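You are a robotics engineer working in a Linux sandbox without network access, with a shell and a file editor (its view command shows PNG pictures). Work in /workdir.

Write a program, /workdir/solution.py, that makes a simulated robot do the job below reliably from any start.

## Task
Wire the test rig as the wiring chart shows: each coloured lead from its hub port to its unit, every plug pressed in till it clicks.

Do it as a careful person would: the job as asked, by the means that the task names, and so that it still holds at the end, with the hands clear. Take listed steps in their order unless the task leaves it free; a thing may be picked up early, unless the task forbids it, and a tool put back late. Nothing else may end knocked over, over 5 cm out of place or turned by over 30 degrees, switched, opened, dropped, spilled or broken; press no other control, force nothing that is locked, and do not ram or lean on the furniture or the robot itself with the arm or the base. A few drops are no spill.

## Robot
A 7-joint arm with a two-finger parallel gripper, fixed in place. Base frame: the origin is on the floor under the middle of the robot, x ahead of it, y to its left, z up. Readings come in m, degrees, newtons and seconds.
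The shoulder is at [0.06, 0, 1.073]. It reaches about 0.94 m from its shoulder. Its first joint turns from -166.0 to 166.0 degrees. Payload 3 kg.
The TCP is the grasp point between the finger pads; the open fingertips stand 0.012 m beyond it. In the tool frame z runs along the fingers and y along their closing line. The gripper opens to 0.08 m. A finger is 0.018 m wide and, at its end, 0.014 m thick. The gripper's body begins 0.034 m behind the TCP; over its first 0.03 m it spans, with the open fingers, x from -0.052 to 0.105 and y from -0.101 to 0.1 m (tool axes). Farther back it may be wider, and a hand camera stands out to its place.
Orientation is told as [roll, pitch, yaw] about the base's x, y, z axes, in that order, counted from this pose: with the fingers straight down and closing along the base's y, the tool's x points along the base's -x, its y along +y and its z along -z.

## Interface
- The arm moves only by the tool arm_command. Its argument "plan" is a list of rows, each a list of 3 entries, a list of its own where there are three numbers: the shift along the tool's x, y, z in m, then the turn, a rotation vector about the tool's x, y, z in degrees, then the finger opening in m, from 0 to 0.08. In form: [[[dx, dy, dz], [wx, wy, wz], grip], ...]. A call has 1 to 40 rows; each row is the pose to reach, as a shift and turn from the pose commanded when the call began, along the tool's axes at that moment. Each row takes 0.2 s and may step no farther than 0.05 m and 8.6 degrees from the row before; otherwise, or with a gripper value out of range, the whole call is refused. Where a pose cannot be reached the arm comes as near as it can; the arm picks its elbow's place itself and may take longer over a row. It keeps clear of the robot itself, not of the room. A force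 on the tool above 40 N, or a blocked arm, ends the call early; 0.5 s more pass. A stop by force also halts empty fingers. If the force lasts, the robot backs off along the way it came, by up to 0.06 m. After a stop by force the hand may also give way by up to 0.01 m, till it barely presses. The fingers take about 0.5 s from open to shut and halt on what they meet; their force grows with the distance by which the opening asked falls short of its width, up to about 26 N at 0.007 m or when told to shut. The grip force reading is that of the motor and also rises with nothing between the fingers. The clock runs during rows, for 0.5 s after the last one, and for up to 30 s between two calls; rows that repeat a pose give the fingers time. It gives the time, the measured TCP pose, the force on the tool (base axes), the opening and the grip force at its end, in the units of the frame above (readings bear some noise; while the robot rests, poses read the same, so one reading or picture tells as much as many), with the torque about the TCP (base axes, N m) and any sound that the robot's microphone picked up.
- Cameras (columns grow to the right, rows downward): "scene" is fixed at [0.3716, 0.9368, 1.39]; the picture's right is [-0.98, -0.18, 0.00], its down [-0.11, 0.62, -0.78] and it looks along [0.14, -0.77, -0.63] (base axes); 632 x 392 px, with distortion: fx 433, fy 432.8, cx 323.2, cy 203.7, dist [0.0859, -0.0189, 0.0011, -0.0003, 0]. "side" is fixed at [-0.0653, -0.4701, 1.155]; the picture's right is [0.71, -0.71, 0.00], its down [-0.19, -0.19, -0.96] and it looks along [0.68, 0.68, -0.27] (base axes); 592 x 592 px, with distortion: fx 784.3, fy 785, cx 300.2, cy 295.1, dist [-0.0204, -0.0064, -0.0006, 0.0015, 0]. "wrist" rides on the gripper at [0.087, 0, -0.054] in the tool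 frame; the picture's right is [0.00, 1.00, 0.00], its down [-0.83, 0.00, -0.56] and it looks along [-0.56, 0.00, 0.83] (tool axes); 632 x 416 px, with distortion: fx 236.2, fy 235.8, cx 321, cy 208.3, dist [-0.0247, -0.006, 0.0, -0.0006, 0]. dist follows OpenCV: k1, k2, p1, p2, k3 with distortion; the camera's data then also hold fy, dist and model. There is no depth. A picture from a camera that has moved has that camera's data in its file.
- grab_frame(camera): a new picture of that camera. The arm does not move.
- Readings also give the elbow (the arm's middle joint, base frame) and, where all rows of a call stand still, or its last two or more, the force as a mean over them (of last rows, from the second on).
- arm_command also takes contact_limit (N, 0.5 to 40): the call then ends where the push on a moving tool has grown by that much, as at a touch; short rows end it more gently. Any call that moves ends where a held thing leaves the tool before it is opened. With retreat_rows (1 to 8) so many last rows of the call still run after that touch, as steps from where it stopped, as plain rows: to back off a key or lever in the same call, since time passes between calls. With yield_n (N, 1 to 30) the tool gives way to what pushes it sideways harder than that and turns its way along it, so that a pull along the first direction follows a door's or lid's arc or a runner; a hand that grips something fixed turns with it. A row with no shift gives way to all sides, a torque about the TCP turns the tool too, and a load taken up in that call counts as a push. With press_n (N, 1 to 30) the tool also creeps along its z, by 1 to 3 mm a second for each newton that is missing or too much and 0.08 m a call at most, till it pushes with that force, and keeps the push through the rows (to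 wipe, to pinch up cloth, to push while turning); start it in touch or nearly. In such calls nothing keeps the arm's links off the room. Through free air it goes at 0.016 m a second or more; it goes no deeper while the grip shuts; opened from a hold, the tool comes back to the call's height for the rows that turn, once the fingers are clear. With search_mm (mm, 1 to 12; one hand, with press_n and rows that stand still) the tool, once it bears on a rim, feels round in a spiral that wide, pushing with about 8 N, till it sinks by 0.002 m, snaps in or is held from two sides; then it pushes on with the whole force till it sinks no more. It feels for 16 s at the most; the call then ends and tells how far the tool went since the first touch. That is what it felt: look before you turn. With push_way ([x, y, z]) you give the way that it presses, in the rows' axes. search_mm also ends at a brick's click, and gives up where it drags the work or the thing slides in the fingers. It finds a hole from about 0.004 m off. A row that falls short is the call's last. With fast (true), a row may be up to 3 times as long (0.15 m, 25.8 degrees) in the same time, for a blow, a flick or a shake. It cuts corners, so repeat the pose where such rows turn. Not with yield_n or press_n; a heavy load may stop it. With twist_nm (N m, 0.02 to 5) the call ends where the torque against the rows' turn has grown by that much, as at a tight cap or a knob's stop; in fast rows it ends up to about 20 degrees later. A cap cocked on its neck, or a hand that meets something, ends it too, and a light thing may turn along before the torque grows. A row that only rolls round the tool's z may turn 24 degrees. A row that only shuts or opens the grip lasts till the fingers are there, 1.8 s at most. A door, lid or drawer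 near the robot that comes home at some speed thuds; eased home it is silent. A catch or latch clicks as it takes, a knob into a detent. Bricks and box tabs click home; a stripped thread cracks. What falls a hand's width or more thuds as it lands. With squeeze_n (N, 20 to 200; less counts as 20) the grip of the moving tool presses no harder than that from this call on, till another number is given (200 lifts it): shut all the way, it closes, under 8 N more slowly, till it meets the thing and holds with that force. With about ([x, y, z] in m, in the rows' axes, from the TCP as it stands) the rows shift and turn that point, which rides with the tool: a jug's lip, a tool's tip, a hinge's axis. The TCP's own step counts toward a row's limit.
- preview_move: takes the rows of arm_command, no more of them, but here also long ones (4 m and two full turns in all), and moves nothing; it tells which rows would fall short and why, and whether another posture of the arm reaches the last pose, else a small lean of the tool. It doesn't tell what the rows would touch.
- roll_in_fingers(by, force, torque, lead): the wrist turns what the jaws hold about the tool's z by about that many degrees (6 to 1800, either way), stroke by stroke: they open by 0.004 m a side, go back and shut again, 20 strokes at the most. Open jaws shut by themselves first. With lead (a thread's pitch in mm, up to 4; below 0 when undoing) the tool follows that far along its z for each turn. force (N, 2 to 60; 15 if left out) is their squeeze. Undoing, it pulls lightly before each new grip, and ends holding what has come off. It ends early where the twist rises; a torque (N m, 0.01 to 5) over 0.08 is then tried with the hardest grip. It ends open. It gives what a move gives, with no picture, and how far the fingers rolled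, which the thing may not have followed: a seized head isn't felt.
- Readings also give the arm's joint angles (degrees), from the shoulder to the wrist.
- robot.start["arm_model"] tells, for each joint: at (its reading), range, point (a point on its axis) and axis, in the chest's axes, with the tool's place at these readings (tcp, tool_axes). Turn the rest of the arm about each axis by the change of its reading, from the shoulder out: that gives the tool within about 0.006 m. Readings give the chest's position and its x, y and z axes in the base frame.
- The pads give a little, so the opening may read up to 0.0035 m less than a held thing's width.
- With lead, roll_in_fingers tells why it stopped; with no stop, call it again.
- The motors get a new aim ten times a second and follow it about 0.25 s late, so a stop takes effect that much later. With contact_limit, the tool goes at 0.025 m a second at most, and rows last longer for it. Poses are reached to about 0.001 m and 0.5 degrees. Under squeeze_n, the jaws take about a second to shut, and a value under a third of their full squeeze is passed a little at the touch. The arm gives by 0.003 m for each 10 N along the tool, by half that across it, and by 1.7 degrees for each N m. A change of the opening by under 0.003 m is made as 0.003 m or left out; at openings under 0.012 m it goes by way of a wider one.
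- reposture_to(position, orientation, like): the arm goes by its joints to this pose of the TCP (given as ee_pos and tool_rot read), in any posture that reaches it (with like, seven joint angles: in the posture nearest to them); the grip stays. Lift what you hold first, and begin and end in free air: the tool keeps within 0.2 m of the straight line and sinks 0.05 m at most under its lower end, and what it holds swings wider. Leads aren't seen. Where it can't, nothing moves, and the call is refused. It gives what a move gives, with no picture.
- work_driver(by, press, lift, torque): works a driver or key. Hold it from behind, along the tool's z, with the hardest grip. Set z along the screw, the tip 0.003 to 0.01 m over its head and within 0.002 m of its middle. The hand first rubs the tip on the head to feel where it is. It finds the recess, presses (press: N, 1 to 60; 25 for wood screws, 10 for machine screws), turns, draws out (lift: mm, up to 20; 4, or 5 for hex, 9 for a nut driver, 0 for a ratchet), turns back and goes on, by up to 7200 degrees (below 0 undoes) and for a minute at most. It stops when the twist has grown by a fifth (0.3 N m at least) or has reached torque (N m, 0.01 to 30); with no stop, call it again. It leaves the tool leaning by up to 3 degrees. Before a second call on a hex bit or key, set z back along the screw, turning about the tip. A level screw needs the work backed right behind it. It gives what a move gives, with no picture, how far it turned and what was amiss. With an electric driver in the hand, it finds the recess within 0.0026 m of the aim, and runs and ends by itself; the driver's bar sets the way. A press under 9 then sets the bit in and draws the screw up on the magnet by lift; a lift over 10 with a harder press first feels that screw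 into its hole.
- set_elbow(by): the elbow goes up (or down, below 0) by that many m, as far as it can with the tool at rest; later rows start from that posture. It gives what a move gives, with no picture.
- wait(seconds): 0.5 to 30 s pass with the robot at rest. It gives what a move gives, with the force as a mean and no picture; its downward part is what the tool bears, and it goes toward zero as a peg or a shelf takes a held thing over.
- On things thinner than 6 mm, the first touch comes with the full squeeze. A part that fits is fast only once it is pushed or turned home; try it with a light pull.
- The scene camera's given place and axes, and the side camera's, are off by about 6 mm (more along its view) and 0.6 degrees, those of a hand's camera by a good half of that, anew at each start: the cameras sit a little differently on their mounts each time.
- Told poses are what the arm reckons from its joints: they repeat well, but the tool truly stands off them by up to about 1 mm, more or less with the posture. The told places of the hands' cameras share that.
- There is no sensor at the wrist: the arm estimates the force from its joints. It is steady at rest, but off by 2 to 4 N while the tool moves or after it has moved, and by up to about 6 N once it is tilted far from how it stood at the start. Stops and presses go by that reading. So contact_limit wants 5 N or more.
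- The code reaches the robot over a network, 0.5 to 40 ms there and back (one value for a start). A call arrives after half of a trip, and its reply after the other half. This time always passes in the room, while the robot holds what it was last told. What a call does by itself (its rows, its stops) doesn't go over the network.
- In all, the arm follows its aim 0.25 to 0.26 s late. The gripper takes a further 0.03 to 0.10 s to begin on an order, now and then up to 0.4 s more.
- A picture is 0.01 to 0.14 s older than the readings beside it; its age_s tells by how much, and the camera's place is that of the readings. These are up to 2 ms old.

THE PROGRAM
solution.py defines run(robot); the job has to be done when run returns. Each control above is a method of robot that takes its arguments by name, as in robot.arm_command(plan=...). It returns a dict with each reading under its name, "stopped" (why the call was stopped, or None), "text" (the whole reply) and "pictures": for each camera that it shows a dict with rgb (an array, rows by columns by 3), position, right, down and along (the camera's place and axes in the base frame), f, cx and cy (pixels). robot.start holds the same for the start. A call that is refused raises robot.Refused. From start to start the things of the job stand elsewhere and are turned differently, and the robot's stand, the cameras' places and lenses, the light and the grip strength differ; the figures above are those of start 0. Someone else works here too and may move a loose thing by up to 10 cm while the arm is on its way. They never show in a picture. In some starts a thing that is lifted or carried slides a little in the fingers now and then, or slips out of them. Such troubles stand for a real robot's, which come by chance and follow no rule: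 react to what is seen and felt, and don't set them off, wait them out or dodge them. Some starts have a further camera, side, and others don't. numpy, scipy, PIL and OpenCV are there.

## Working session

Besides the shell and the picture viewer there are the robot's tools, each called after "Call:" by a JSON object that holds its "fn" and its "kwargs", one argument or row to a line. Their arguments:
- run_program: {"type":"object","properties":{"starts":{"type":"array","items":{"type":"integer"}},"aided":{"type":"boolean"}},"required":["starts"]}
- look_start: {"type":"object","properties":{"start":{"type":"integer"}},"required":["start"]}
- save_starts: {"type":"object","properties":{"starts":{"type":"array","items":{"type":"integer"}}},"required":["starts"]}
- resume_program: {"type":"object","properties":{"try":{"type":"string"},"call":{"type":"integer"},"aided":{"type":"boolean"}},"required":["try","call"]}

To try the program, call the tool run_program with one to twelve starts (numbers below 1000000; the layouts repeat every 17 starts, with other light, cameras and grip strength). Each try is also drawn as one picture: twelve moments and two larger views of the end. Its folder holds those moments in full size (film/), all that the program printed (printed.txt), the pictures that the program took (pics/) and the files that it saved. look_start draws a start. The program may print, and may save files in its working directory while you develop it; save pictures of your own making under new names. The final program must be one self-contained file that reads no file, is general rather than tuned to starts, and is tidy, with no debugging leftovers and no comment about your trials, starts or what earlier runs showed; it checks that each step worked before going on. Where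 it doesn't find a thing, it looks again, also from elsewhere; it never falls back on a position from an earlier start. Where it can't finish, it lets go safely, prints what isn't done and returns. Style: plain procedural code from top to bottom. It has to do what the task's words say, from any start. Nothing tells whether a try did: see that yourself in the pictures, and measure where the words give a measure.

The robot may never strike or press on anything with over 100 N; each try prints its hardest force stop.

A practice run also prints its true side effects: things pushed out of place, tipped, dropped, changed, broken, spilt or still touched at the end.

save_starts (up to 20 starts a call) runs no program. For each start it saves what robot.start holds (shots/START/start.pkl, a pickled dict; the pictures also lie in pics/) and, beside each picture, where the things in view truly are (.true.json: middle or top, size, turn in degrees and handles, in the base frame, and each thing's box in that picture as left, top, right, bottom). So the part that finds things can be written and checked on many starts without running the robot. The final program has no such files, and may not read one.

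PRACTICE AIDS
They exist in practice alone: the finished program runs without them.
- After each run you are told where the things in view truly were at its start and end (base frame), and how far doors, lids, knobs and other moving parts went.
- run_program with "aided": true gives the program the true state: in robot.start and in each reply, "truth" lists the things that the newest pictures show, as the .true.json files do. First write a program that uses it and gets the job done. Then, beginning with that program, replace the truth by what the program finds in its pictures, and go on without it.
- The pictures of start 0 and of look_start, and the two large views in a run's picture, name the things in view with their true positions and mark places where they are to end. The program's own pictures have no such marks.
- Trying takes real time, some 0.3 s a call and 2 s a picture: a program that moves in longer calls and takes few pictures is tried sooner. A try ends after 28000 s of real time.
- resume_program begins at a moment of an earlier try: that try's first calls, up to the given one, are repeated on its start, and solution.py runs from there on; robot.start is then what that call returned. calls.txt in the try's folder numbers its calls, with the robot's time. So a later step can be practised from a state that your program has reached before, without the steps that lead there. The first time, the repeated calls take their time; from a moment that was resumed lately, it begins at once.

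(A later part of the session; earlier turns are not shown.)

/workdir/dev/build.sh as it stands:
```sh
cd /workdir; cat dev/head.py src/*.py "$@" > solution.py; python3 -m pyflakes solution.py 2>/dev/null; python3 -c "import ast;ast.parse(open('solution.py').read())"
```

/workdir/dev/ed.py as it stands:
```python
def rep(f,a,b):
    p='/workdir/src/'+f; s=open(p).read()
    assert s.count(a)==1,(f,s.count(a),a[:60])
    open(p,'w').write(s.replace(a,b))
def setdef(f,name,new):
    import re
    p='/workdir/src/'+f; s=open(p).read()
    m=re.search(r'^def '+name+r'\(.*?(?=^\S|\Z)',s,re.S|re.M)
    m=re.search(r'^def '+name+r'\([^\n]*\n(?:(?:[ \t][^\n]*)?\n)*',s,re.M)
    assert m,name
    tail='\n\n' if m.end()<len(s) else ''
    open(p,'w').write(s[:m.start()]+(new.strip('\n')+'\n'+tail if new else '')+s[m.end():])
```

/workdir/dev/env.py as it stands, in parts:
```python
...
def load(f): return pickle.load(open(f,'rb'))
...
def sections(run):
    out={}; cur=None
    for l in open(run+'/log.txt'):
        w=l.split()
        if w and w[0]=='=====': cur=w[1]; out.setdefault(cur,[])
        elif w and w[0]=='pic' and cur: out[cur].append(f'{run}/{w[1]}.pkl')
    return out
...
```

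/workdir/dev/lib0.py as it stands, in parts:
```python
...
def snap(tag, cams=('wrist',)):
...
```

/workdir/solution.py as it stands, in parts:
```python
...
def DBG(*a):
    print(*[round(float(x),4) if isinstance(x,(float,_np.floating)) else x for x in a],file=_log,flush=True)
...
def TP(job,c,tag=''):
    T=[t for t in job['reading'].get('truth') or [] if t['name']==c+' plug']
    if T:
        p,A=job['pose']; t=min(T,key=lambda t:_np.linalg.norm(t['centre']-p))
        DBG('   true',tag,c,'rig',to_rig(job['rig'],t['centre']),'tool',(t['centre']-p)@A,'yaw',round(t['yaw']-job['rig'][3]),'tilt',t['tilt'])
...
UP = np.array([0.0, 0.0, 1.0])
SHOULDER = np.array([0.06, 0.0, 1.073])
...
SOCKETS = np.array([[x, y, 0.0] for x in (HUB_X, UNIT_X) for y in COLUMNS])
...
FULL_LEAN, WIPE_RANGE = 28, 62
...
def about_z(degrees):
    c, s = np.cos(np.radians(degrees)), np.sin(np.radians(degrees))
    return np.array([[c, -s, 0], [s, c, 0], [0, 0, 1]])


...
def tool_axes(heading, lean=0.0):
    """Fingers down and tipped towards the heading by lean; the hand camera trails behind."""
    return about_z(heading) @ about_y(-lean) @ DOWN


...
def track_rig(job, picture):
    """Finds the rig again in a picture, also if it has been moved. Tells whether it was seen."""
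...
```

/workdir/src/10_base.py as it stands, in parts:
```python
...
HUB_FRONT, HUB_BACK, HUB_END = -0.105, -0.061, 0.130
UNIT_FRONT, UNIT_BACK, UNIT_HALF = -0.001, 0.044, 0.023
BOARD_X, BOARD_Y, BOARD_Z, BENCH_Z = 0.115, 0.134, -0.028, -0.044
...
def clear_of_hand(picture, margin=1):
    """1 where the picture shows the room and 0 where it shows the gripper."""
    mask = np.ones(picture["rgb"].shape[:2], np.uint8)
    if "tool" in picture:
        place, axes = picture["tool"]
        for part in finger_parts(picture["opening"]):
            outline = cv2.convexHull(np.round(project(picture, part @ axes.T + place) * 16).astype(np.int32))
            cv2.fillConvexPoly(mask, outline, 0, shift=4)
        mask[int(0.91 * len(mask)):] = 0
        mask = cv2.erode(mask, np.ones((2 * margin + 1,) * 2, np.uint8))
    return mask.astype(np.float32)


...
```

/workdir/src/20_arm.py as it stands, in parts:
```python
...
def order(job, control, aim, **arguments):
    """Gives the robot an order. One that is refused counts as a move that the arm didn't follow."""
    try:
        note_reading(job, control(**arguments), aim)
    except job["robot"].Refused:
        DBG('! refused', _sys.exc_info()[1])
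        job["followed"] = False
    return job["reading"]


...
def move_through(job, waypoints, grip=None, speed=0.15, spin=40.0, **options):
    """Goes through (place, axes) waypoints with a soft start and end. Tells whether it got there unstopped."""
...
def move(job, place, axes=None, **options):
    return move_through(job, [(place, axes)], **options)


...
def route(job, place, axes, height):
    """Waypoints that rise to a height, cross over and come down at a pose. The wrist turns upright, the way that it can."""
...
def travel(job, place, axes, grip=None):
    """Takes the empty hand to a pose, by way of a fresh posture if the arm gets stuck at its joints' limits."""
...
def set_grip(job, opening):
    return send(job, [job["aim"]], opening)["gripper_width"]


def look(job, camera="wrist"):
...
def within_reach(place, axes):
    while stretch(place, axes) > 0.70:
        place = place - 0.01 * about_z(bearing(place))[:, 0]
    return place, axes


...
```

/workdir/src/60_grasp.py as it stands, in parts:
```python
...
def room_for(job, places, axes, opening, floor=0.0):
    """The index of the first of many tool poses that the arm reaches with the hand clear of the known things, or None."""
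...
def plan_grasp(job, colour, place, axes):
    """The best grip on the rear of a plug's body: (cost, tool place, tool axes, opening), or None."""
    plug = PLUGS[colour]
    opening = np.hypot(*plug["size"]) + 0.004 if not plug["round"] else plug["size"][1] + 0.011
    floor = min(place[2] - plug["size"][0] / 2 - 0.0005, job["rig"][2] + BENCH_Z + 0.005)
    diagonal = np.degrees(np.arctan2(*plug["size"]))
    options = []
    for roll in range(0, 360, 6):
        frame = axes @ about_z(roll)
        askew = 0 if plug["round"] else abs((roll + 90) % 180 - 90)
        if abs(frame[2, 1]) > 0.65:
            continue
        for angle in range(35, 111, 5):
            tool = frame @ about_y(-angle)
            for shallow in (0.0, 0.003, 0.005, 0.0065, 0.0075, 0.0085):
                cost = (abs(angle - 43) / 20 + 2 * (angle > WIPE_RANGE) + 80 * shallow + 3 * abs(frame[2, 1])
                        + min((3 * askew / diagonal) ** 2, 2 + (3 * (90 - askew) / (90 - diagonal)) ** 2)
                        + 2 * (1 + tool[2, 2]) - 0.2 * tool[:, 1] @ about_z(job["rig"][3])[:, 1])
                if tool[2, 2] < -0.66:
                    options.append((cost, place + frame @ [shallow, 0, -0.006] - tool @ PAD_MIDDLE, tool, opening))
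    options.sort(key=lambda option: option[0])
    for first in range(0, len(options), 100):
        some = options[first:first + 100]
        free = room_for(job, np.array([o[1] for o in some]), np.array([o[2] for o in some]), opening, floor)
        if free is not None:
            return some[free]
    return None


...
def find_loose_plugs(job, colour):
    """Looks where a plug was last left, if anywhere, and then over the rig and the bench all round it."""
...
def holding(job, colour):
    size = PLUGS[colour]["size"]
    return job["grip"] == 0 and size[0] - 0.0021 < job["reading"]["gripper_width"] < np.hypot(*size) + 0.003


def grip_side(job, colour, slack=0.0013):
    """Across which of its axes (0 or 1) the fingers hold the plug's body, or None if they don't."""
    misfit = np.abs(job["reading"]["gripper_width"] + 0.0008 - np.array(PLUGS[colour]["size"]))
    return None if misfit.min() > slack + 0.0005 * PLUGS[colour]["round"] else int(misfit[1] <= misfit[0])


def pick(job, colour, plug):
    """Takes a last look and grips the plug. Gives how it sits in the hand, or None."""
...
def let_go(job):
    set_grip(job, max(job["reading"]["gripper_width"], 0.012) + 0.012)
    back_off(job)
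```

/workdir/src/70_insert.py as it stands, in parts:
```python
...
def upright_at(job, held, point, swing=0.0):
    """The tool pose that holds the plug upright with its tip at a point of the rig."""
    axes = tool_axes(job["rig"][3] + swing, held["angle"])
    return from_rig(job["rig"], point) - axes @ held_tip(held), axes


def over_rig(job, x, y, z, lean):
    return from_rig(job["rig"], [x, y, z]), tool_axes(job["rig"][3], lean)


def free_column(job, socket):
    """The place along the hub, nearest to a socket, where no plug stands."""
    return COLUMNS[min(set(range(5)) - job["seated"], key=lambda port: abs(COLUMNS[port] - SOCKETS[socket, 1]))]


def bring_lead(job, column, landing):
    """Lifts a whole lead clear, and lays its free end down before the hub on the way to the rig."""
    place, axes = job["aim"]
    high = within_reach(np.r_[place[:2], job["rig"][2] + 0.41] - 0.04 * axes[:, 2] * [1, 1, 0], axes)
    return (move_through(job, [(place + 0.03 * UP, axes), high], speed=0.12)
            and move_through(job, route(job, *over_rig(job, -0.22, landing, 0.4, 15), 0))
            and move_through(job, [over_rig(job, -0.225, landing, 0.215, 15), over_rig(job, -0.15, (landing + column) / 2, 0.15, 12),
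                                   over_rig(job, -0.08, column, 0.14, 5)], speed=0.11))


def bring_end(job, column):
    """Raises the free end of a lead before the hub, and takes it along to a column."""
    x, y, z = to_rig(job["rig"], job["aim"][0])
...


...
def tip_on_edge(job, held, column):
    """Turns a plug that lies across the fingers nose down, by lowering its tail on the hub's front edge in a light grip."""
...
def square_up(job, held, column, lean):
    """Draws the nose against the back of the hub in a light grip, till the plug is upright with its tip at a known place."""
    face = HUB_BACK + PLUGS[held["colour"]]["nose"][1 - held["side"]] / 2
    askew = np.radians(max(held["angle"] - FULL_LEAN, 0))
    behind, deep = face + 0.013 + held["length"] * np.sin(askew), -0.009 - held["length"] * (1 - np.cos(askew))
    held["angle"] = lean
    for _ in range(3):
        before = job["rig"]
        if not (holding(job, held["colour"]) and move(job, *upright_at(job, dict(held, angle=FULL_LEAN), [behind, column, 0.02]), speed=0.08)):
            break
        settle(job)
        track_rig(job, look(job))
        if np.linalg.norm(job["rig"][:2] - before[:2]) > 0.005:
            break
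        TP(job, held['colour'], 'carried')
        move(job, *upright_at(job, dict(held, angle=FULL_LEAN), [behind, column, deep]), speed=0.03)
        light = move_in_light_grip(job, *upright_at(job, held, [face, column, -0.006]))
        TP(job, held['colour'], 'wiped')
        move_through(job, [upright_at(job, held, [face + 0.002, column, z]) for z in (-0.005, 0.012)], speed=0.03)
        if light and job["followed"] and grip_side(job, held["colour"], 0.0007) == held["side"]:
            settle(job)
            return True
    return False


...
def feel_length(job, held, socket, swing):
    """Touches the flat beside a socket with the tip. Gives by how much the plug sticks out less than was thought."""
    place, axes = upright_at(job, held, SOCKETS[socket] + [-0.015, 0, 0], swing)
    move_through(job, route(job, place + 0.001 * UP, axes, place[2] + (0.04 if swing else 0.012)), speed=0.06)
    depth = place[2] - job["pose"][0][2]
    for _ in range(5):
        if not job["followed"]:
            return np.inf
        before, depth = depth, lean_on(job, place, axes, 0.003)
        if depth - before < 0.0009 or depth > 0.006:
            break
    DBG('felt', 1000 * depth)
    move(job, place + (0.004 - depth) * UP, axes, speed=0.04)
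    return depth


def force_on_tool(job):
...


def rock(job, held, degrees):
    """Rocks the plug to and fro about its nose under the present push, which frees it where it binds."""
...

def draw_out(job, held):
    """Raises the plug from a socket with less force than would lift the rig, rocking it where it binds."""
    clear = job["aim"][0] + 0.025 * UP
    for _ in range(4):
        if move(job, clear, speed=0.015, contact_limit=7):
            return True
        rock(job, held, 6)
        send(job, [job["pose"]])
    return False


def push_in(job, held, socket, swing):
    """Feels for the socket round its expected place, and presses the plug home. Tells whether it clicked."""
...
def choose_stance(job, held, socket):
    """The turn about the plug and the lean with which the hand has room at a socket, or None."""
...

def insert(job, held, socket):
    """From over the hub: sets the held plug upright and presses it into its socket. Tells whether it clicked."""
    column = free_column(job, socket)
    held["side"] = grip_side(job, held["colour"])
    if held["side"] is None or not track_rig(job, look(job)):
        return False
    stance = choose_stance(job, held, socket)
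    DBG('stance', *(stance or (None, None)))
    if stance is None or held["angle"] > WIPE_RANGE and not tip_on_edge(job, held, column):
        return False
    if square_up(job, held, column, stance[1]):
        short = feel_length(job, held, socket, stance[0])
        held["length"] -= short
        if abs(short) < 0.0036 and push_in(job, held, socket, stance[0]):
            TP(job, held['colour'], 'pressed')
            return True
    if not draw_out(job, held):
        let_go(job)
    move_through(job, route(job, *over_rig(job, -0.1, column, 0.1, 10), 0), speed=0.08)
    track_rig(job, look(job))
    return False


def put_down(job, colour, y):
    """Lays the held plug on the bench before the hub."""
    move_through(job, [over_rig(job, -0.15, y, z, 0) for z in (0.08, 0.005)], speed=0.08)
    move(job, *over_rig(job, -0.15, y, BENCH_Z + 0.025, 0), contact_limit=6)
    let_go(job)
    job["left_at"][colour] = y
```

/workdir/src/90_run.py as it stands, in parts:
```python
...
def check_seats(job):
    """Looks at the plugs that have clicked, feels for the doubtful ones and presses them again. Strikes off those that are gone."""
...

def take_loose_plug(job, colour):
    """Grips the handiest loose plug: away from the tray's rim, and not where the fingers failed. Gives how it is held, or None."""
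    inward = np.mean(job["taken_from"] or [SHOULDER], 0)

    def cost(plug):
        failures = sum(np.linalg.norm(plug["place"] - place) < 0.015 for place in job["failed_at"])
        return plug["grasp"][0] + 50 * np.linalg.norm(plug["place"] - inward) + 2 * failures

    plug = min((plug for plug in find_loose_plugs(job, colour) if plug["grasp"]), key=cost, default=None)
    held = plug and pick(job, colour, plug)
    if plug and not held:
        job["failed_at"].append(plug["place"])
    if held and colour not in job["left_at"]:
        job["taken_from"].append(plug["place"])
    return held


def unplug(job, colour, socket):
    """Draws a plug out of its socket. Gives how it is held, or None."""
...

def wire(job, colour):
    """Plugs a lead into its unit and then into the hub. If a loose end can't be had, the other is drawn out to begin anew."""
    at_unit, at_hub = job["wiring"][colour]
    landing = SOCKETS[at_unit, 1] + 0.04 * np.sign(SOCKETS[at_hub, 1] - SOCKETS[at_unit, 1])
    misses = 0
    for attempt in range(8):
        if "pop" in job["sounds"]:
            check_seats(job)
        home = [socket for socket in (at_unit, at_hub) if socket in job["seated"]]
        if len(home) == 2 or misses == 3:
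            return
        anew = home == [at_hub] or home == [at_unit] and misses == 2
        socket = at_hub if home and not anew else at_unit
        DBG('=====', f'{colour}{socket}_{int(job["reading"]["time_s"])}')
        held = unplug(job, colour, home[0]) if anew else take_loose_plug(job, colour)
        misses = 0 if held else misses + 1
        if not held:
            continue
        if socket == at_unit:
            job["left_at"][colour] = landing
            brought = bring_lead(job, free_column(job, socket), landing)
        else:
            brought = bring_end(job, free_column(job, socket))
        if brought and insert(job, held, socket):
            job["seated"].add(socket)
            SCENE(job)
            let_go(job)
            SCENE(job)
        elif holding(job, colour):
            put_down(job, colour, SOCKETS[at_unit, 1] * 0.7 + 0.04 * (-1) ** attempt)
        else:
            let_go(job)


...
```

```bash
cd /workdir && cat > /tmp/e.py <<'E'
exec(open('/workdir/dev/ed.py').read())
A,G,I,R='20_arm.py','60_grasp.py','70_insert.py','90_run.py'
rep(I,'''def free_column(''','''def hop(job, place, axes):
    """Carries the plug across the rig: low along a column, higher for a turn, and over the cables to a far column."""
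    across = abs((place - job["aim"][0]) @ about_z(job["rig"][3])[:, 1])
    height = 0.17 if across > 0.065 else 0.075 if job["aim"][1][:, 1] @ axes[:, 1] < 0.94 else 0.046
    return move_through(job, route(job, place, axes, job["rig"][2] + height), speed=0.07)


def free_column(''')
rep(I,'''    move_through(job, route(job, place + 0.001 * UP, axes, place[2] + (0.04 if swing else 0.012)), speed=0.06)
''','''    hop(job, place + 0.001 * UP, axes)
''')
rep(I,'''move(job, *upright_at(job, dict(held, angle=FULL_LEAN), [behind, column, 0.02]), speed=0.08)''','''hop(job, *upright_at(job, dict(held, angle=FULL_LEAN), [behind, column, 0.02]))''')
setdef(I,'draw_out','''def draw_out(job, held, pull):
    """Raises the plug from a socket with no more than that pull, rocking it where it binds. Tells whether it came free."""
    start, rest = job["aim"][0], force_on_tool(job)
    for _ in range(4):
        if move(job, start + 0.025 * UP, speed=0.015, contact_limit=pull) and rest[2] - force_on_tool(job)[2] < 8:
            return True
        move(job, start, speed=0.015)
        rock(job, held, 6)
    return False
''')
setdef(I,'insert','''def insert(job, held, socket):
    """From over the hub: sets the held plug upright and presses it into its socket. Tells whether it clicked."""
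    column = free_column(job, socket)
    held["side"] = grip_side(job, held["colour"])
    if held["side"] is None or not track_rig(job, look(job)):
        return False
    stance = choose_stance(job, held, socket)
    DBG('stance', *(stance or (None, None)))
    if stance is None or held["angle"] > WIPE_RANGE and not tip_on_edge(job, held, column):
        return False
    for slack in (0.002, 0.004):
        if not square_up(job, held, column, stance[1]):
            break
        short = feel_length(job, held, socket, stance[0])
        if abs(short) > 0.0058:
            break
        held["length"] -= short
        if abs(short) < slack:
            if push_in(job, held, socket, stance[0]):
                TP(job, held['colour'], 'pressed')
                return True
            if not draw_out(job, held, 9):
                let_go(job)
    hop(job, *over_rig(job, -0.1, column, 0.1, 10))
    track_rig(job, look(job))
    return False
''')
setdef(I,'bring_lead','''def bring_lead(job, column, landing, **caution):
    """Lifts a whole lead clear, and lays its free end down before the hub on the way to the rig."""
    place, axes = job["aim"]
    high = within_reach(np.r_[place[:2], job["rig"][2] + 0.41] - 0.04 * axes[:, 2] * [1, 1, 0], axes)
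    return (move_through(job, [(place + 0.03 * UP, axes), high], speed=0.12, **caution)
            and move_through(job, route(job, *over_rig(job, -0.22, landing, 0.4, 15), 0))
            and move_through(job, [over_rig(job, -0.225, landing, 0.215, 15), over_rig(job, -0.15, (landing + column) / 2, 0.15, 12),
                                   over_rig(job, -0.08, column, 0.14, 5)], speed=0.11))
''')
rep(I,'''    move_through(job, [over_rig(job, -0.15, y, z, 0) for z in (0.08, 0.005)], speed=0.08)
''','''    move_through(job, route(job, *over_rig(job, -0.15, y, 0.005, 0), job["rig"][2] + 0.07), speed=0.08)
''')
s=open('/workdir/src/'+I).read()
s+='''

def drag_clear(job, colour, plug, y):
    """Pinches an awkward plug anyhow, or its cable, and lays it where it can be gripped squarely. Tells whether it did."""
    heading, nose = job["rig"][3], plug["axes"][:, 2]
    options = [(abs(tool_axes(heading + swing)[:, 1] @ nose) + 40 * abs(along) + 80 * rise + abs(lean) / 60,
                plug["place"] + along * nose + rise * UP, tool_axes(heading + swing, lean))
               for swing in range(-90, 91, 15) for lean in (0, 15, -15, 30) for along in (0, 0.008, -0.008, -0.02, -0.03)
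               for rise in (0.003, 0.007, 0.01)]
    _, places, tools = map(np.array, zip(*sorted(options, key=lambda option: option[0])))
    free = room_for(job, places, tools, 0.03)
    DBG('! drag', free)
    if free is None or not travel(job, places[free] + 0.025 * UP, tools[free], 0.03):
        return False
    move(job, places[free], speed=0.02, contact_limit=7)
    if set_grip(job, 0) < 0.0015:
        let_go(job)
        return False
    put_down(job, colour, y)
    return True
'''
open('/workdir/src/'+I,'w').write(s)
rep(G,'''    options = []
    for roll in range(0, 360, 6):''','''    narrow_side = 2 if job["wiring"][colour][0] in job["seated"] else 6
    options = []
    for roll in range(0, 360, 6):''')
rep(G,'''** 2, 2 + (3 * (90''','''** 2, narrow_side + (3 * (90''')
setdef(R,'take_loose_plug','''def choose_loose_plug(job, colour):
    """The loose plug that is best to grip: away from the tray's rim, and not where the fingers have failed."""
    inward = np.mean(job["taken_from"] or [SHOULDER], 0)

    def cost(plug):
        failures = sum(np.linalg.norm(plug["place"] - place) < 0.015 for place in job["failed_at"])
        return (plug["grasp"][0] if plug["grasp"] else 20) + 50 * np.linalg.norm(plug["place"] - inward) + 2 * failures

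    return min(find_loose_plugs(job, colour), key=cost, default=None)


def take_loose_plug(job, colour, y):
    """Finds and grips a loose plug; one that lies badly is first dragged to y before the hub. Gives how it is held, or None."""
    unseen = failures = 0
    for _ in range(6):
        plug = choose_loose_plug(job, colour)
        unseen += plug is None
        if unseen == 2:
            break
        if plug is None:
            continue
        held = pick(job, colour, plug) if plug["grasp"] and failures < 3 else None
        if held:
            job["taken_from"] += [] if colour in job["left_at"] else [plug["place"]]
            return held
        job["failed_at"].append(plug["place"])
        failures += 1 if plug["grasp"] else 2
        if failures > 3 and drag_clear(job, colour, plug, y):
            failures = 0
    return None
''')
rep(R,'''not draw_out(job, held):''','''not draw_out(job, held, 15):''')
setdef(R,'wire','''def wire(job, colour):
    """Plugs a lead into its unit and then into the hub. If a loose end can't be had, the other is drawn out to begin anew."""
    at_unit, at_hub = job["wiring"][colour]
    landing = SOCKETS[at_unit, 1] + 0.04 * np.sign(SOCKETS[at_hub, 1] - SOCKETS[at_unit, 1])
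    for attempt in range(8):
        if "pop" in job["sounds"]:
            check_seats(job)
        home = [socket for socket in (at_unit, at_hub) if socket in job["seated"]]
        if len(home) == 2:
            return
        DBG('=====', f'{colour}{at_hub if home else at_unit}_{int(job["reading"]["time_s"])}')
        spare_place = SOCKETS[at_unit, 1] * 0.7 + 0.04 * (-1) ** attempt
        held = None if home == [at_hub] else take_loose_plug(job, colour, spare_place)
        if held is None and home:
            held = unplug(job, colour, home[0])
        if held is None:
            return
        if at_unit in job["seated"]:
            socket, brought = at_hub, bring_end(job, free_column(job, at_hub))
        else:
            caution = dict(contact_limit=8) if colour in job["left_at"] and job["seated"] else {}
            job["left_at"][colour] = landing
            socket, brought = at_unit, bring_lead(job, free_column(job, at_unit), landing, **caution)
        if brought and insert(job, held, socket):
            job["seated"].add(socket)
            let_go(job)
        elif holding(job, colour):
            put_down(job, colour, spare_place)
        else:
            let_go(job)
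''')
E
python3 /tmp/e.py && sh dev/build.sh && cat > dev/flakes.py <<'E'
import ast,builtins,sys
t=ast.parse(open('/workdir/solution.py').read())
top={n.name for n in t.body if isinstance(n,ast.FunctionDef)}
for n in t.body:
    if not isinstance(n,ast.FunctionDef):
        for m in ast.walk(n):
            if isinstance(m,ast.Name) and isinstance(m.ctx,ast.Store): top.add(m.id)
            if isinstance(m,ast.alias): top.add(m.asname or m.name)
used={m.id for m in ast.walk(t) if isinstance(m,ast.Name) and isinstance(m.ctx,ast.Load)}
print('unused',top-used-{'run'})
for f in t.body:
    if isinstance(f,ast.FunctionDef):
        loc={m.id for m in ast.walk(f) if isinstance(m,ast.Name) and isinstance(m.ctx,ast.Store)}|{m.arg for m in ast.walk(f) if isinstance(m,ast.arg)}|{m.name for m in ast.walk(f) if isinstance(m,ast.FunctionDef)}
        ld={m.id for m in ast.walk(f) if isinstance(m,ast.Name) and isinstance(m.ctx,ast.Load)}
        bad=ld-loc-top-set(dir(builtins)); un=loc-ld-{f.name,'_'}; sh=(loc-{f.name})&top
        if bad or un or sh: print(f.name,'undefined',bad,'unused',un,'shadows',sh)
E
python3 dev/flakes.py; grep -n "120\.\|119\.\|122\." runs/016_start4/calls.txt | head -4
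```

```text
unused {'SCENE', 'UNIT_HALF'}
DBG undefined set() unused set() shadows {'x'}
to_pixels undefined set() unused set() shadows {'y', 'x'}
level_grid undefined set() unused set() shadows {'y', 'x', 'z'}
box_corners undefined set() unused set() shadows {'y', 'x', 'z'}
clear_of_hand undefined set() unused set() shadows {'outline'}
rig_guesses undefined set() unused set() shadows {'y', 'x'}
pad_edges undefined set() unused set() shadows {'y', 'z'}
calibrate undefined set() unused set() shadows {'x'}
fit_marks undefined set() unused set() shadows {'x'}
outline undefined set() unused set() shadows {'z'}
sharpen undefined set() unused set() shadows {'x'}
read_chart undefined set() unused set() shadows {'z'}
skyline undefined set() unused set() shadows {'y', 'x'}
inspect undefined set() unused set() shadows {'order'}
over_rig undefined set() unused set() shadows {'y', 'x', 'z'}
bring_end undefined set() unused set() shadows {'y', 'x', 'z'}
tip_on_edge undefined set() unused set() shadows {'z'}
square_up undefined set() unused set() shadows {'z'}
put_down undefined set() unused set() shadows {'y'}
drag_clear undefined set() unused set() shadows {'y'}
lead_order undefined set() unused set() shadows {'order'}
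take_loose_plug undefined set() unused set() shadows {'y'}
79:79 120.1 s arm_command
80:80 120.2 s grab_frame
81:81 120.2 s grab_frame
82:82 122.2 s arm_command
```

```bash
cd /workdir && sed -i 's/\border(job, /command(job, /g' src/20_arm.py && sed -i 's/"""Gives the robot an order\./"""Calls one of the robot'"'"'s controls./; s/One that is refused counts/A refusal counts/' src/20_arm.py && sed -i 's/UNIT_FRONT, UNIT_BACK, UNIT_HALF = -0.001, 0.044, 0.023/UNIT_FRONT, UNIT_BACK = -0.001, 0.044/; s/outline = cv2.convexHull/hull = cv2.convexHull/; s/fillConvexPoly(mask, outline/fillConvexPoly(mask, hull/' src/10_base.py && cat > dev/resume.sh <<'E'
# usage: resume.sh run section "colours" : builds a solution that continues from that section's start; prints the call number
sh dev/build.sh
python3 - "$@" <<'P'
import sys,pickle,re
exec(open('/workdir/dev/env.py').read())
run_,sec,cols=sys.argv[1:4]
f=sections('/workdir/runs/'+run_)[sec][0]
t=0
for l in open(f'/workdir/runs/{run_}/log.txt'):
    if l.startswith('   . '): t=float(l.split()[1])
    if l.startswith('===== '+sec): break
print('call',[l.strip() for l in open(f'/workdir/runs/{run_}/calls.txt') if abs(float(l.split()[1])-t)<0.06][:1])
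open('/workdir/solution.py','a').write(f'''
def find_rig(job):
    old=_pk.load(open("{f}","rb"))["job"]
    job.update({{k:v for k,v in old.items() if k not in ("aim","pose","followed","grip")}})
    return True
def find_chart(job): return True
def lead_order(w): return "{cols}".split()
''')
P
E
sh dev/resume.sh 016_start4 blue4_120 blue; python3 dev/flakes.py | grep -v "undefined set() unused set()"
```

```text
call ['79 120.1 s arm_command']
unused {'SCENE'}
find_chart undefined set() unused {'job'} shadows set()
lead_order undefined set() unused {'w'} shadows set()
```

Call:
{"fn": "resume_program", "kwargs": {
  "try": "016_start4",
  "call": 79,
  "aided": true
}}

```text
start 4: the program ran to its end; ended at 199 s after 60 calls; force stops 0; side effects: none; picture: runs/017_start4/film.png
truly, at the start (base frame, m): red lead middle [0.607, 0.146, 0.757]; red plug middle [0.623, 0.248, 0.76], turned -177.0 degrees; red plug middle [0.579, 0.245, 0.76], turned -177.0 degrees; yellow lead middle [0.362, 0.132, 0.757]; yellow plug middle [0.378, 0.235, 0.76], turned -177.0 degrees; yellow plug middle [0.334, 0.232, 0.76], turned -177.0 degrees; green lead middle [0.689, 0.151, 0.757]; green plug middle [0.705, 0.254, 0.76], turned -177.0 degrees; green plug middle [0.661, 0.251, 0.76], turned -177.0 degrees; white lead middle [0.443, 0.137, 0.757]; white plug middle [0.459, 0.24, 0.76], turned -177.0 degrees; white plug middle [0.415, 0.238, 0.76], turned -177.0 degrees; blue lead middle [0.525, 0.142, 0.757]; blue plug middle [0.541, 0.243, 0.759], turned -177.0 degrees; blue plug middle [0.497, 0.24, 0.759], turned -177.0 degrees; leads tray middle [0.524, 0.165, 0.77], turned -177.0 degrees
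truly, at the end (base frame, m): red lead middle [0.607, 0.146, 0.757]; red plug middle [0.623, 0.248, 0.76], turned -177.0 degrees; red plug middle [0.579, 0.245, 0.76], turned -177.0 degrees; yellow lead middle [0.362, 0.132, 0.757]; yellow plug middle [0.378, 0.235, 0.76], turned -177.0 degrees; yellow plug middle [0.334, 0.232, 0.76], turned -177.0 degrees; green lead middle [0.689, 0.151, 0.757]; green plug middle [0.705, 0.254, 0.76], turned -177.0 degrees; green plug middle [0.661, 0.251, 0.76], turned -177.0 degrees; white lead middle [0.443, 0.137, 0.757]; white plug middle [0.459, 0.24, 0.76], turned -177.0 degrees; white plug middle [0.415, 0.238, 0.76], turned -177.0 degrees; blue lead middle [0.508, 0.463, 0.826]; blue plug middle [0.569, 0.489, 0.806], turned -101.0 degrees; blue plug middle [0.445, 0.408, 0.807], turned -101.0 degrees; test rig middle [0.542, 0.494, 0.785], turned -101.0 degrees
The green lead is not wired.
The red lead is not wired.
The yellow lead is not wired.
The white lead is not wired.
```

```bash
cd /workdir; python3 dev/sm.py $(cd runs; ls -d 017*) | cut -c1-200
```

```text
# 017_start4
 120 blue4_120  !elbow nograsp nograsp !drag 39 NF@143 !elbow look0.73 r0.76 c5.7 side0 a35 |90/28 w3 f-0.5 in(0,0) <snap15> !doubts {} !doubts {} !doubts {} end 199.3
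```

```bash
cd /workdir && sh dev/build.sh && rm -rf runs/012_* runs/014* runs/015*; df -h . | tail -1
```

```text
/dev/vda        252G  3.0G   79G   4% /
```

Call:
{"fn": "run_program", "kwargs": {
  "starts": [9,10,11,12,14,16,21,34],
  "aided": true
}}

```text
start 9: the program ran to its end; ended at 559 s after 382 calls; force stops 0; side effects: none; picture: runs/018_start9/film.png
truly, at the start (base frame, m): red lead middle [0.769, 0.047, 0.757]; red plug middle [0.797, 0.146, 0.76], turned 176.0 degrees; red plug middle [0.753, 0.148, 0.76], turned 177.0 degrees; yellow lead middle [0.524, 0.063, 0.757]; yellow plug middle [0.552, 0.163, 0.76], turned 177.0 degrees; yellow plug middle [0.508, 0.165, 0.76], turned 176.0 degrees; green lead middle [0.851, 0.042, 0.757]; green plug middle [0.879, 0.143, 0.76], turned 177.0 degrees; green plug middle [0.835, 0.145, 0.76], turned 176.0 degrees; white lead middle [0.605, 0.057, 0.757]; white plug middle [0.634, 0.158, 0.76], turned 176.0 degrees; white plug middle [0.59, 0.161, 0.76], turned 177.0 degrees; blue lead middle [0.687, 0.052, 0.757]; blue plug middle [0.715, 0.151, 0.759], turned 177.0 degrees; blue plug middle [0.671, 0.153, 0.759], turned 176.0 degrees; test rig middle [0.669, 0.384, 0.785], turned -79.0 degrees
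truly, at the end (base frame, m): red lead middle [0.656, 0.462, 0.834]; red plug middle [0.572, 0.472, 0.807], turned 145.0 degrees; red plug middle [0.686, 0.44, 0.808], turned -76.0 degrees; yellow lead middle [0.669, 0.37, 0.828]; yellow plug middle [0.706, 0.338, 0.804], turned -79.0 degrees; yellow plug middle [0.582, 0.421, 0.805], turned 101.0 degrees; green lead middle [0.665, 0.416, 0.82]; green plug middle [0.591, 0.369, 0.805], turned 101.0 degrees; green plug middle [0.677, 0.491, 0.805], turned -79.0 degrees; white lead middle [0.697, 0.341, 0.842]; white plug middle [0.716, 0.287, 0.804], turned -49.0 degrees; white plug middle [0.602, 0.318, 0.804], turned 100.0 degrees; blue lead middle [0.658, 0.354, 0.821]; blue plug middle [0.611, 0.266, 0.807], turned -79.0 degrees; blue plug middle [0.696, 0.389, 0.807], turned -79.0 degrees; test rig middle [0.669, 0.384, 0.785], turned -79.0 degrees

start 10: the program ran to its end; ended at 550 s after 383 calls; force stops 0; side effects: none; picture: runs/018_start10/film.png
truly, at the start (base frame, m): red lead middle [0.753, 0.127, 0.757]; red plug middle [0.774, 0.228, 0.76], turned -179.0 degrees; red plug middle [0.73, 0.227, 0.76], turned -179.0 degrees; yellow lead middle [0.507, 0.123, 0.757]; yellow plug middle [0.528, 0.225, 0.76], turned -179.0 degrees; yellow plug middle [0.484, 0.224, 0.76], turned -179.0 degrees; green lead middle [0.835, 0.129, 0.757]; green plug middle [0.855, 0.231, 0.76], turned -179.0 degrees; green plug middle [0.811, 0.23, 0.76], turned -179.0 degrees; white lead middle [0.589, 0.124, 0.757]; white plug middle [0.609, 0.227, 0.76], turned -179.0 degrees; white plug middle [0.566, 0.226, 0.76], turned -179.0 degrees; blue lead middle [0.671, 0.126, 0.757];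 blue plug middle [0.692, 0.226, 0.759], turned -179.0 degrees; blue plug middle [0.648, 0.225, 0.759], turned -179.0 degrees; leads tray middle [0.671, 0.149, 0.77], turned -179.0 degrees
truly, at the end (base frame, m): red lead middle [0.694, 0.513, 0.831]; red plug middle [0.6, 0.546, 0.807], turned 175.0 degrees; red plug middle [0.703, 0.486, 0.807], turned -93.0 degrees; yellow lead middle [0.677, 0.428, 0.83]; yellow plug middle [0.696, 0.383, 0.805], turned -94.0 degrees; yellow plug middle [0.598, 0.493, 0.805], turned 86.0 degrees; green lead middle [0.644, 0.534, 0.821]; green plug middle [0.594, 0.441, 0.805], turned -93.0 degrees; green plug middle [0.707, 0.538, 0.805], turned -93.0 degrees; white lead middle [0.683, 0.388, 0.833]; white plug middle [0.693, 0.331, 0.804], turned -63.0 degrees; white plug middle [0.591, 0.389, 0.804], turned 86.0 degrees; blue lead middle [0.68, 0.381, 0.821]; blue plug middle [0.586, 0.338, 0.808], turned 86.0 degrees; blue plug middle [0.7, 0.434, 0.807], turned -94.0 degrees; test rig middle [0.672, 0.436, 0.785], turned -94.0 degrees

start 11: the program ran to its end; ended at 567 s after 392 calls; force stops 0; side effects: none; picture: runs/018_start11/film.png
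truly, at the start (base frame, m): red lead middle [0.76, 0.093, 0.757]; red plug middle [0.782, 0.193, 0.76], turned 180.0 degrees; red plug middle [0.738, 0.194, 0.76], turned 180.0 degrees; yellow lead middle [0.514, 0.095, 0.757]; yellow plug middle [0.536, 0.196, 0.76], turned 180.0 degrees; yellow plug middle [0.492, 0.197, 0.76], turned 180.0 degrees; green lead middle [0.842, 0.093, 0.757]; green plug middle [0.864, 0.195, 0.76], turned 180.0 degrees; green plug middle [0.82, 0.195, 0.76], turned 180.0 degrees; white lead middle [0.596, 0.094, 0.757]; white plug middle [0.618, 0.197, 0.76], turned 180.0 degrees; white plug middle [0.574, 0.197, 0.76], turned 180.0 degrees; blue lead middle [0.678, 0.094, 0.757]; blue plug middle [0.7, 0.194, 0.759], turned 180.0 degrees; blue plug middle [0.656, 0.194, 0.759], turned 180.0 degrees; test rig middle [0.675, 0.431, 0.785], turned -85.0 degrees
truly, at the end (base frame, m): red lead middle [0.672, 0.508, 0.832]; red plug middle [0.589, 0.528, 0.807], turned 114.0 degrees; red plug middle [0.699, 0.485, 0.806], turned -84.0 degrees; yellow lead middle [0.681, 0.422, 0.83]; yellow plug middle [0.708, 0.381, 0.804], turned -85.0 degrees; yellow plug middle [0.594, 0.476, 0.805], turned 95.0 degrees; green lead middle [0.675, 0.466, 0.821]; green plug middle [0.597, 0.423, 0.805], turned 95.0 degrees; green plug middle [0.694, 0.537, 0.805], turned -85.0 degrees; white lead middle [0.695, 0.38, 0.833]; white plug middle [0.712, 0.329, 0.804], turned -55.0 degrees; white plug middle [0.602, 0.372, 0.804], turned 50.0 degrees; blue lead middle [0.691, 0.377, 0.821]; blue plug middle [0.605, 0.32, 0.807], turned 95.0 degrees; blue plug middle [0.703, 0.433, 0.807], turned -86.0 degrees; test rig middle [0.675, 0.431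, 0.785], turned -85.0 degrees

start 12: the program ran to its end; ended at 528 s after 372 calls; force stops 0; side effects: none; picture: runs/018_start12/film.png
truly, at the start (base frame, m): red lead middle [0.709, 0.041, 0.757]; red plug middle [0.729, 0.142, 0.76], turned -179.0 degrees; red plug middle [0.685, 0.141, 0.76], turned -179.0 degrees; yellow lead middle [0.463, 0.037, 0.757]; yellow plug middle [0.483, 0.139, 0.76], turned -179.0 degrees; yellow plug middle [0.439, 0.138, 0.76], turned -179.0 degrees; green lead middle [0.791, 0.042, 0.757]; green plug middle [0.811, 0.145, 0.76], turned -179.0 degrees; green plug middle [0.767, 0.144, 0.76], turned -179.0 degrees; white lead middle [0.545, 0.038, 0.757]; white plug middle [0.565, 0.141, 0.76], turned -179.0 degrees; white plug middle [0.521, 0.14, 0.76], turned -179.0 degrees; blue lead middle [0.626, 0.04, 0.757]; blue plug middle [0.647, 0.14, 0.759], turned -179.0 degrees; blue plug middle [0.603, 0.139, 0.759], turned -179.0 degrees; test rig middle [0.631, 0.361, 0.785], turned -100.0 degrees
truly, at the end (base frame, m): red lead middle [0.652, 0.437, 0.816]; red plug middle [0.571, 0.477, 0.807], turned 126.0 degrees; red plug middle [0.667, 0.407, 0.806], turned -99.0 degrees; yellow lead middle [0.634, 0.355, 0.831]; yellow plug middle [0.65, 0.305, 0.805], turned -100.0 degrees; yellow plug middle [0.563, 0.425, 0.805], turned 80.0 degrees; green lead middle [0.615, 0.458, 0.817]; green plug middle [0.554, 0.374, 0.805], turned -99.0 degrees; green plug middle [0.676, 0.458, 0.805], turned -99.0 degrees; white lead middle [0.641, 0.311, 0.833]; white plug middle [0.642, 0.253, 0.804], turned -69.0 degrees; white plug middle [0.546, 0.322, 0.804], turned 80.0 degrees; blue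 lead middle [0.604, 0.348, 0.82]; blue plug middle [0.536, 0.27, 0.807], turned -99.0 degrees; blue plug middle [0.659, 0.356, 0.807], turned -98.0 degrees; test rig middle [0.631, 0.361, 0.785], turned -100.0 degrees

start 14: the program ran to its end; ended at 686 s after 456 calls; force stops 0; side effects: none; picture: runs/018_start14/film.png
truly, at the start (base frame, m): red lead middle [0.761, 0.103, 0.757]; red plug middle [0.774, 0.205, 0.76], turned -175.0 degrees; red plug middle [0.731, 0.201, 0.76], turned -175.0 degrees; yellow lead middle [0.516, 0.082, 0.757]; yellow plug middle [0.529, 0.185, 0.76], turned -175.0 degrees; yellow plug middle [0.485, 0.181, 0.76], turned -175.0 degrees; green lead middle [0.843, 0.111, 0.757]; green plug middle [0.856, 0.214, 0.76], turned -175.0 degrees; green plug middle [0.812, 0.21, 0.76], turned -175.0 degrees; white lead middle [0.598, 0.089, 0.757]; white plug middle [0.611, 0.193, 0.76], turned -175.0 degrees; white plug middle [0.567, 0.189, 0.76], turned -175.0 degrees; blue lead middle [0.679, 0.096, 0.757]; blue plug middle [0.693, 0.198, 0.759], turned -175.0 degrees; blue plug middle [0.649, 0.194, 0.759], turned -175.0 degrees
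truly, at the end (base frame, m): red lead middle [0.694, 0.517, 0.834]; red plug middle [0.605, 0.528, 0.807], turned -170.0 degrees; red plug middle [0.717, 0.488, 0.806], turned -83.0 degrees; yellow lead middle [0.7, 0.428, 0.83]; yellow plug middle [0.728, 0.385, 0.805], turned -84.0 degrees; yellow plug middle [0.612, 0.476, 0.805], turned 97.0 degrees; green lead middle [0.706, 0.494, 0.827]; green plug middle [0.617, 0.424, 0.805], turned 97.0 degrees; green plug middle [0.711, 0.54, 0.805], turned -83.0 degrees; white lead middle [0.719, 0.391, 0.847]; white plug middle [0.734, 0.333, 0.804], turned -52.0 degrees; white plug middle [0.623, 0.373, 0.804], turned 96.0 degrees; blue lead middle [0.669, 0.415, 0.819]; blue plug middle [0.628, 0.321, 0.807], turned -84.0 degrees; blue plug middle [0.723, 0.436, 0.807], turned -82.0 degrees; test rig middle [0.695, 0.434, 0.785], turned -84.0 degrees

start 16: the program ran to its end; ended at 754 s after 516 calls; force stops 0; side effects: none; picture: runs/018_start16/film.png
truly, at the start (base frame, m): red lead middle [0.764, 0.015, 0.757]; red plug middle [0.785, 0.116, 0.76], turned -179.0 degrees; red plug middle [0.741, 0.115, 0.76], turned -179.0 degrees; yellow lead middle [0.519, 0.012, 0.757]; yellow plug middle [0.539, 0.114, 0.76], turned -179.0 degrees; yellow plug middle [0.495, 0.114, 0.76], turned -179.0 degrees; green lead middle [0.847, 0.017, 0.757]; green plug middle [0.867, 0.119, 0.76], turned -179.0 degrees; green plug middle [0.823, 0.118, 0.76], turned -179.0 degrees; white lead middle [0.601, 0.013, 0.757]; white plug middle [0.621, 0.116, 0.76], turned -179.0 degrees; white plug middle [0.577, 0.115, 0.76], turned -179.0 degrees; blue lead middle [0.682, 0.015, 0.757];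 blue plug middle [0.703, 0.115, 0.759], turned -179.0 degrees; blue plug middle [0.659, 0.114, 0.759], turned -179.0 degrees
truly, at the end (base frame, m): red lead middle [0.691, 0.437, 0.835]; red plug middle [0.6, 0.439, 0.807], turned 144.0 degrees; red plug middle [0.713, 0.405, 0.807], turned -78.0 degrees; yellow lead middle [0.687, 0.346, 0.829]; yellow plug middle [0.609, 0.388, 0.805], turned 100.0 degrees; yellow plug middle [0.731, 0.303, 0.805], turned -80.0 degrees; green lead middle [0.694, 0.403, 0.821]; green plug middle [0.617, 0.336, 0.805], turned 100.0 degrees; green plug middle [0.705, 0.457, 0.805], turned -80.0 degrees; white lead middle [0.719, 0.308, 0.847]; white plug middle [0.739, 0.252, 0.804], turned -50.0 degrees; white plug middle [0.626, 0.285, 0.804], turned 100.0 degrees; blue lead middle [0.685, 0.312, 0.818]; blue plug middle [0.634, 0.233, 0.807], turned -79.0 degrees; blue plug middle [0.722, 0.355, 0.807], turned -80.0 degrees; test rig middle [0.694, 0.349, 0.785], turned -80.0 degrees

start 21: the program ran to its end; ended at 607 s after 418 calls; force stops 0; side effects: none; picture: runs/018_start21/film.png
truly, at the start (base frame, m): red lead middle [0.607, 0.146, 0.757]; red plug middle [0.623, 0.248, 0.76], turned -177.0 degrees; red plug middle [0.579, 0.245, 0.76], turned -177.0 degrees; yellow lead middle [0.361, 0.133, 0.757]; yellow plug middle [0.377, 0.235, 0.76], turned -177.0 degrees; yellow plug middle [0.334, 0.233, 0.76], turned -177.0 degrees; green lead middle [0.689, 0.151, 0.757]; green plug middle [0.705, 0.254, 0.76], turned -177.0 degrees; green plug middle [0.661, 0.252, 0.76], turned -177.0 degrees; white lead middle [0.443, 0.137, 0.757]; white plug middle [0.459, 0.24, 0.76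], turned -177.0 degrees; white plug middle [0.415, 0.238, 0.76], turned -177.0 degrees; blue lead middle [0.525, 0.142, 0.757]; blue plug middle [0.541, 0.243, 0.759], turned -177.0 degrees; blue plug middle [0.497, 0.24, 0.759], turned -177.0 degrees; leads tray middle [0.524, 0.165, 0.77], turned -177.0 degrees
truly, at the end (base frame, m): red lead middle [0.58, 0.569, 0.831]; red plug middle [0.486, 0.611, 0.807], turned 169.0 degrees; red plug middle [0.579, 0.54, 0.806], turned -101.0 degrees; yellow lead middle [0.535, 0.484, 0.819]; yellow plug middle [0.476, 0.56, 0.805], turned -101.0 degrees; yellow plug middle [0.559, 0.437, 0.805], turned -101.0 degrees; green lead middle [0.527, 0.594, 0.82]; green plug middle [0.465, 0.509, 0.805], turned -101.0 degrees; green plug middle [0.589, 0.591, 0.805], turned -100.0 degrees; white lead middle [0.543, 0.446, 0.832]; white plug middle [0.549, 0.387, 0.804], turned -71.0 degrees; white plug middle [0.455, 0.458, 0.804], turned 74.0 degrees; blue lead middle [0.542, 0.439, 0.821]; blue plug middle [0.444, 0.407, 0.808], turned 79.0 degrees; blue plug middle [0.569, 0.489, 0.807], turned -101.0 degrees; test rig middle [0.542, 0.494, 0.785], turned -101.0 degrees

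start 34: the program ran to its end; ended at 608 s after 413 calls; force stops 0; side effects: none; picture: runs/018_start34/film.png
truly, at the start (base frame, m): red lead middle [0.624, 0.113, 0.757]; red plug middle [0.638, 0.215, 0.76], turned -176.0 degrees; red plug middle [0.595, 0.212, 0.76], turned -176.0 degrees; yellow lead middle [0.378, 0.096, 0.757]; yellow plug middle [0.393, 0.199, 0.76], turned -176.0 degrees; yellow plug middle [0.349, 0.196, 0.76], turned -176.0 degrees; green lead middle [0.706, 0.119, 0.757]; green plug middle [0.72, 0.223, 0.76], turned -176.0 degrees; green plug middle [0.676, 0.22, 0.76], turned -176.0 degrees; white lead middle [0.46, 0.101, 0.757]; white plug middle [0.475, 0.205, 0.76], turned -176.0 degrees; white plug middle [0.431, 0.202, 0.76], turned -176.0 degrees; blue lead middle [0.542, 0.108, 0.757]; blue plug middle [0.557, 0.209, 0.759], turned -176.0 degrees; blue plug middle [0.513, 0.206, 0.759], turned -176.0 degrees; leads tray middle [0.54, 0.131, 0.77], turned -176.0 degrees
truly, at the end (base frame, m): red lead middle [0.564, 0.534, 0.833]; red plug middle [0.502, 0.58, 0.807], turned 179.0 degrees; red plug middle [0.583, 0.493, 0.806], turned -110.0 degrees; yellow lead middle [0.532, 0.443, 0.827]; yellow plug middle [0.547, 0.396, 0.804], turned -111.0 degrees; yellow plug middle [0.484, 0.531, 0.805], turned 69.0 degrees; green lead middle [0.554, 0.542, 0.81]; green plug middle [0.465, 0.482, 0.805], turned -110.0 degrees; green plug middle [0.602, 0.542, 0.805], turned -110.0 degrees; white lead middle [0.519, 0.384, 0.844]; white plug middle [0.528, 0.347, 0.804], turned -80.0 degrees; white plug middle [0.448, 0.433, 0.804], turned 25.0 degrees; blue lead middle [0.534, 0.399, 0.826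]; blue plug middle [0.428, 0.385, 0.807], turned 69.0 degrees; blue plug middle [0.565, 0.444, 0.807], turned -111.0 degrees; test rig middle [0.539, 0.454, 0.785], turned -111.0 degrees
```

```bash
cd /workdir; cat > dev/odd.sh <<'E'
# only the attempts that were not plain
python3 dev/sm.py $(cd runs; ls -d $1*) | grep -vE '^ *[0-9]+ [a-z0-9_]+ +(!elbow |TRK! )*look[0-9.]+ (NF@[0-9]+ )*r\S+ c\S+ side. a[0-9]+ \|\S+ (w[0-5] )?f\S+ in\(0,0\) (R )?<snap[0-9]+>( R)?$' | cut -c1-220
E
sh dev/odd.sh 018
```

```text
# 018_start10
  71 blue4_71   look0.82 r-0.38 c4.4 sideNone a50 NF@91
 387 yellow1_387 look0.77 r0.5 c4.8 sideNone a55 NF@401
 506 white3_506 look0.83 r-0.1 c-0.0 side1 a44 |0/28 w1 f0.1 in(0,0) <snap14> !doubts {} end 550.3
# 018_start11
  70 blue4_70   look0.79 r-0.25 c2.0 sideNone a45 NF@89
 186 green2_186 look0.80 r0.98 c2.9 side1 a45 |0/28 w7 f0.8 in(0,0) R R <snap20> R
 233 red6_233   look0.59 r0.0 c1.2 side1 a44 |0/28 w1 f0.2 in(0,1) R <snap13>
 299 red0_299   look0.79 r0.56 c0.3 side1 a45 |0/28 w7 f1.2 in(0,0) <snap15> R
 398 yellow1_398 look0.69 r0.46 c3.3 sideNone a59
 420 yellow1_420 look0.85 r0.84 c2.5 side1 a54 |0/28 w6 f-0.4 in(0,0) R <snap16> R
 519 white3_519 look0.93 r0.31 c0.1 side1 a44 |0/28 w4 f0.7 in(0,0) <snap17> R !doubts {} end 566.8
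# 018_start12
  13 blue7_13   look0.43 NF@33 r0.0 c1.3 side1 a45 |0/28 w6 f-2.3 w6 f2.9 in(0,0) <snap14> R
 182 green2_182 !elbow look0.73 r0.54 c2.2 side1 a45 |0/28 w3 f-2.1 w3 f0.4 in(0,0) <snap18> R
 486 white3_486 look0.94 r0.42 c0.4 side1 a50 |0/28 w1 f0.2 in(0,0) <snap14> !doubts {2: -0.0} end 528.3
# 018_start14
  14 blue7_14   look0.58 r0.0 c1.3 side1 a44 |0/28 w1 f-3.7 w1 f3.1 in(0,-1) <snap13>
 131 green5_131 look0.81 look0.80 look0.79 r-0.11 c1.4 side1 a44 |0/28 w1 f-0.3 in(0,0) <snap12> R
 228 green2_228 look0.91 r0.62 c5.0 sideNone a60 NF@242
 286 red6_286   look0.53 NF@306 NF@307 !blocked look0.60 r0.0 c1.2 side1 a44 |0/28 w3 f-0.4 in(0,0) <snap15> R
 404 yellow8_404 TRK! look0.81 r0.0 c1.2 side1 a45 NF@428
 430 yellow8_430 !again TRK! look0.83 r0.0 c1.2 side1 a45 |0/28 w3 f0.3 in(0,1) R <snap14> R
 514 yellow1_514 look0.79 r0.48 c4.8 sideNone a59
 637 white3_637 look0.82 r0.36 c0.7 side1 a59 |0/28 w2 f0.5 in(0,0) R <snap16> !doubts {} end 686.0
# 018_start16
  14 blue7_14   look0.71 r-0.0 c1.3 side1 a45 |0/28 w9 f-3.0 w8 f0.0 in(-1,0) R <snap17> R
 141 green5_141 look0.77 r-0.0 c1.2 side1 a44 |0/28 w5 f-0.5 in(-1,0) R <snap14> R
 358 yellow8_358 look0.81 r-0.0 c1.2 side1 a44 |0/28 w9 f-3.9 w9 f0.2 in(0,1) R R R R R R NF@454
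 457 yellow8_457 nograsp look0.91 r0.01 c-0.0 side1 a45 |0/28 w3 f0.8 in(0,0) R <snap16> R
 520 yellow1_520 !elbow !again nograsp !again nograsp !drag 171 NF@549 !again !drag 95 NF@567 !again !drag 99 NF@586 NF@590 !again look0.66 r0.85 c8.5 side0 a59 |-90/28 w4 f0.1 in(0,0) <snap18> R
 707 white3_707 look0.94 r-0.08 c0.3 side1 a50 |0/28 w1 f0.5 in(0,0) <snap14> !doubts {8: -0.05} end 754.4
# 018_start21
  69 blue4_69   look0.69 r0.38 c4.3 sideNone a49 NF@88
 184 green2_184 NF@192 NF@193 look0.89 r0.47 c4.8 side1 a45 |0/28 w2 f-0.2 in(0,0) <snap15>
 328 yellow8_328 look0.90 r0.0 c1.2 side1 a44 |0/28 w3 f-3.5 w11 f4.5 NF@392
 454 yellow1_454 look0.78 r0.69 c5.5 side1 a40 |0/28 w5 f-2.8 w4 f0.2 in(0,0) R <snap19> R
 565 white3_565 look0.81 r0.71 c-0.0 side1 a45 |0/28 w2 f0.6 in(0,0) <snap14> !doubts {} end 607.2
# 018_start34
 166 green2_166 look0.84 r0.44 c4.9 side1 a45 |0/28 w11 f0.7 in(0,0) R R <snap25> R
 271 red0_271   look0.74 r-0.25 c-0.0 side1 a45 |0/28 w13 f-8.4 NF@304
 306 red0_306   look0.86 r0.1 c0.3 side1 a34 |0/28 w6 f-3.3 w6 f0.3 in(0,0) <snap13>
 354 yellow8_354 look0.85 r-0.01 c1.1 side1 a44 |0/28 w1 f-3.0 w1 f3.3 in(0,0) <snap15>
 461 white9_461 look0.94 r0.0 c1.2 side1 a44 <thud@484> NF@484
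 563 white3_563 look0.80 r0.75 c0.2 side1 a50 |0/28 w3 f0.1 in(0,0) <snap20> R !doubts {} end 607.8
# 018_start9
  13 blue7_13   look0.43 r-0.0 c1.3 side1 a44 |0/28 w1 f-0.1 in(0,-1) <snap15> R
 118 green5_118 nograsp look0.64 r-0.0 c1.3 side1 a45 |0/28 w1 f-0.2 in(0,0) <snap16> R
 178 green2_178 nograsp nograsp !drag 264 look0.84 NF@216 r0.91 c2.5 side1 a45 |0/28 w7 f0.5 in(0,0) R <snap18>
 245 red6_245   look0.62 NF@265 r0.0 c1.3 side1 a44 |0/28 w5 f1.4 in(0,0) R R <snap17> R
 313 red0_313   look0.69 r0.87 c0.2 side1 a50 |0/28 w6 f1.1 in(0,0) <snap16> R
 511 white3_511 look0.65 r0.51 c0.2 side1 a49 |0/28 w3 f0.9 in(0,0) <snap20> R !doubts {5: -0.09, 8: 0.05} end 558.9
```

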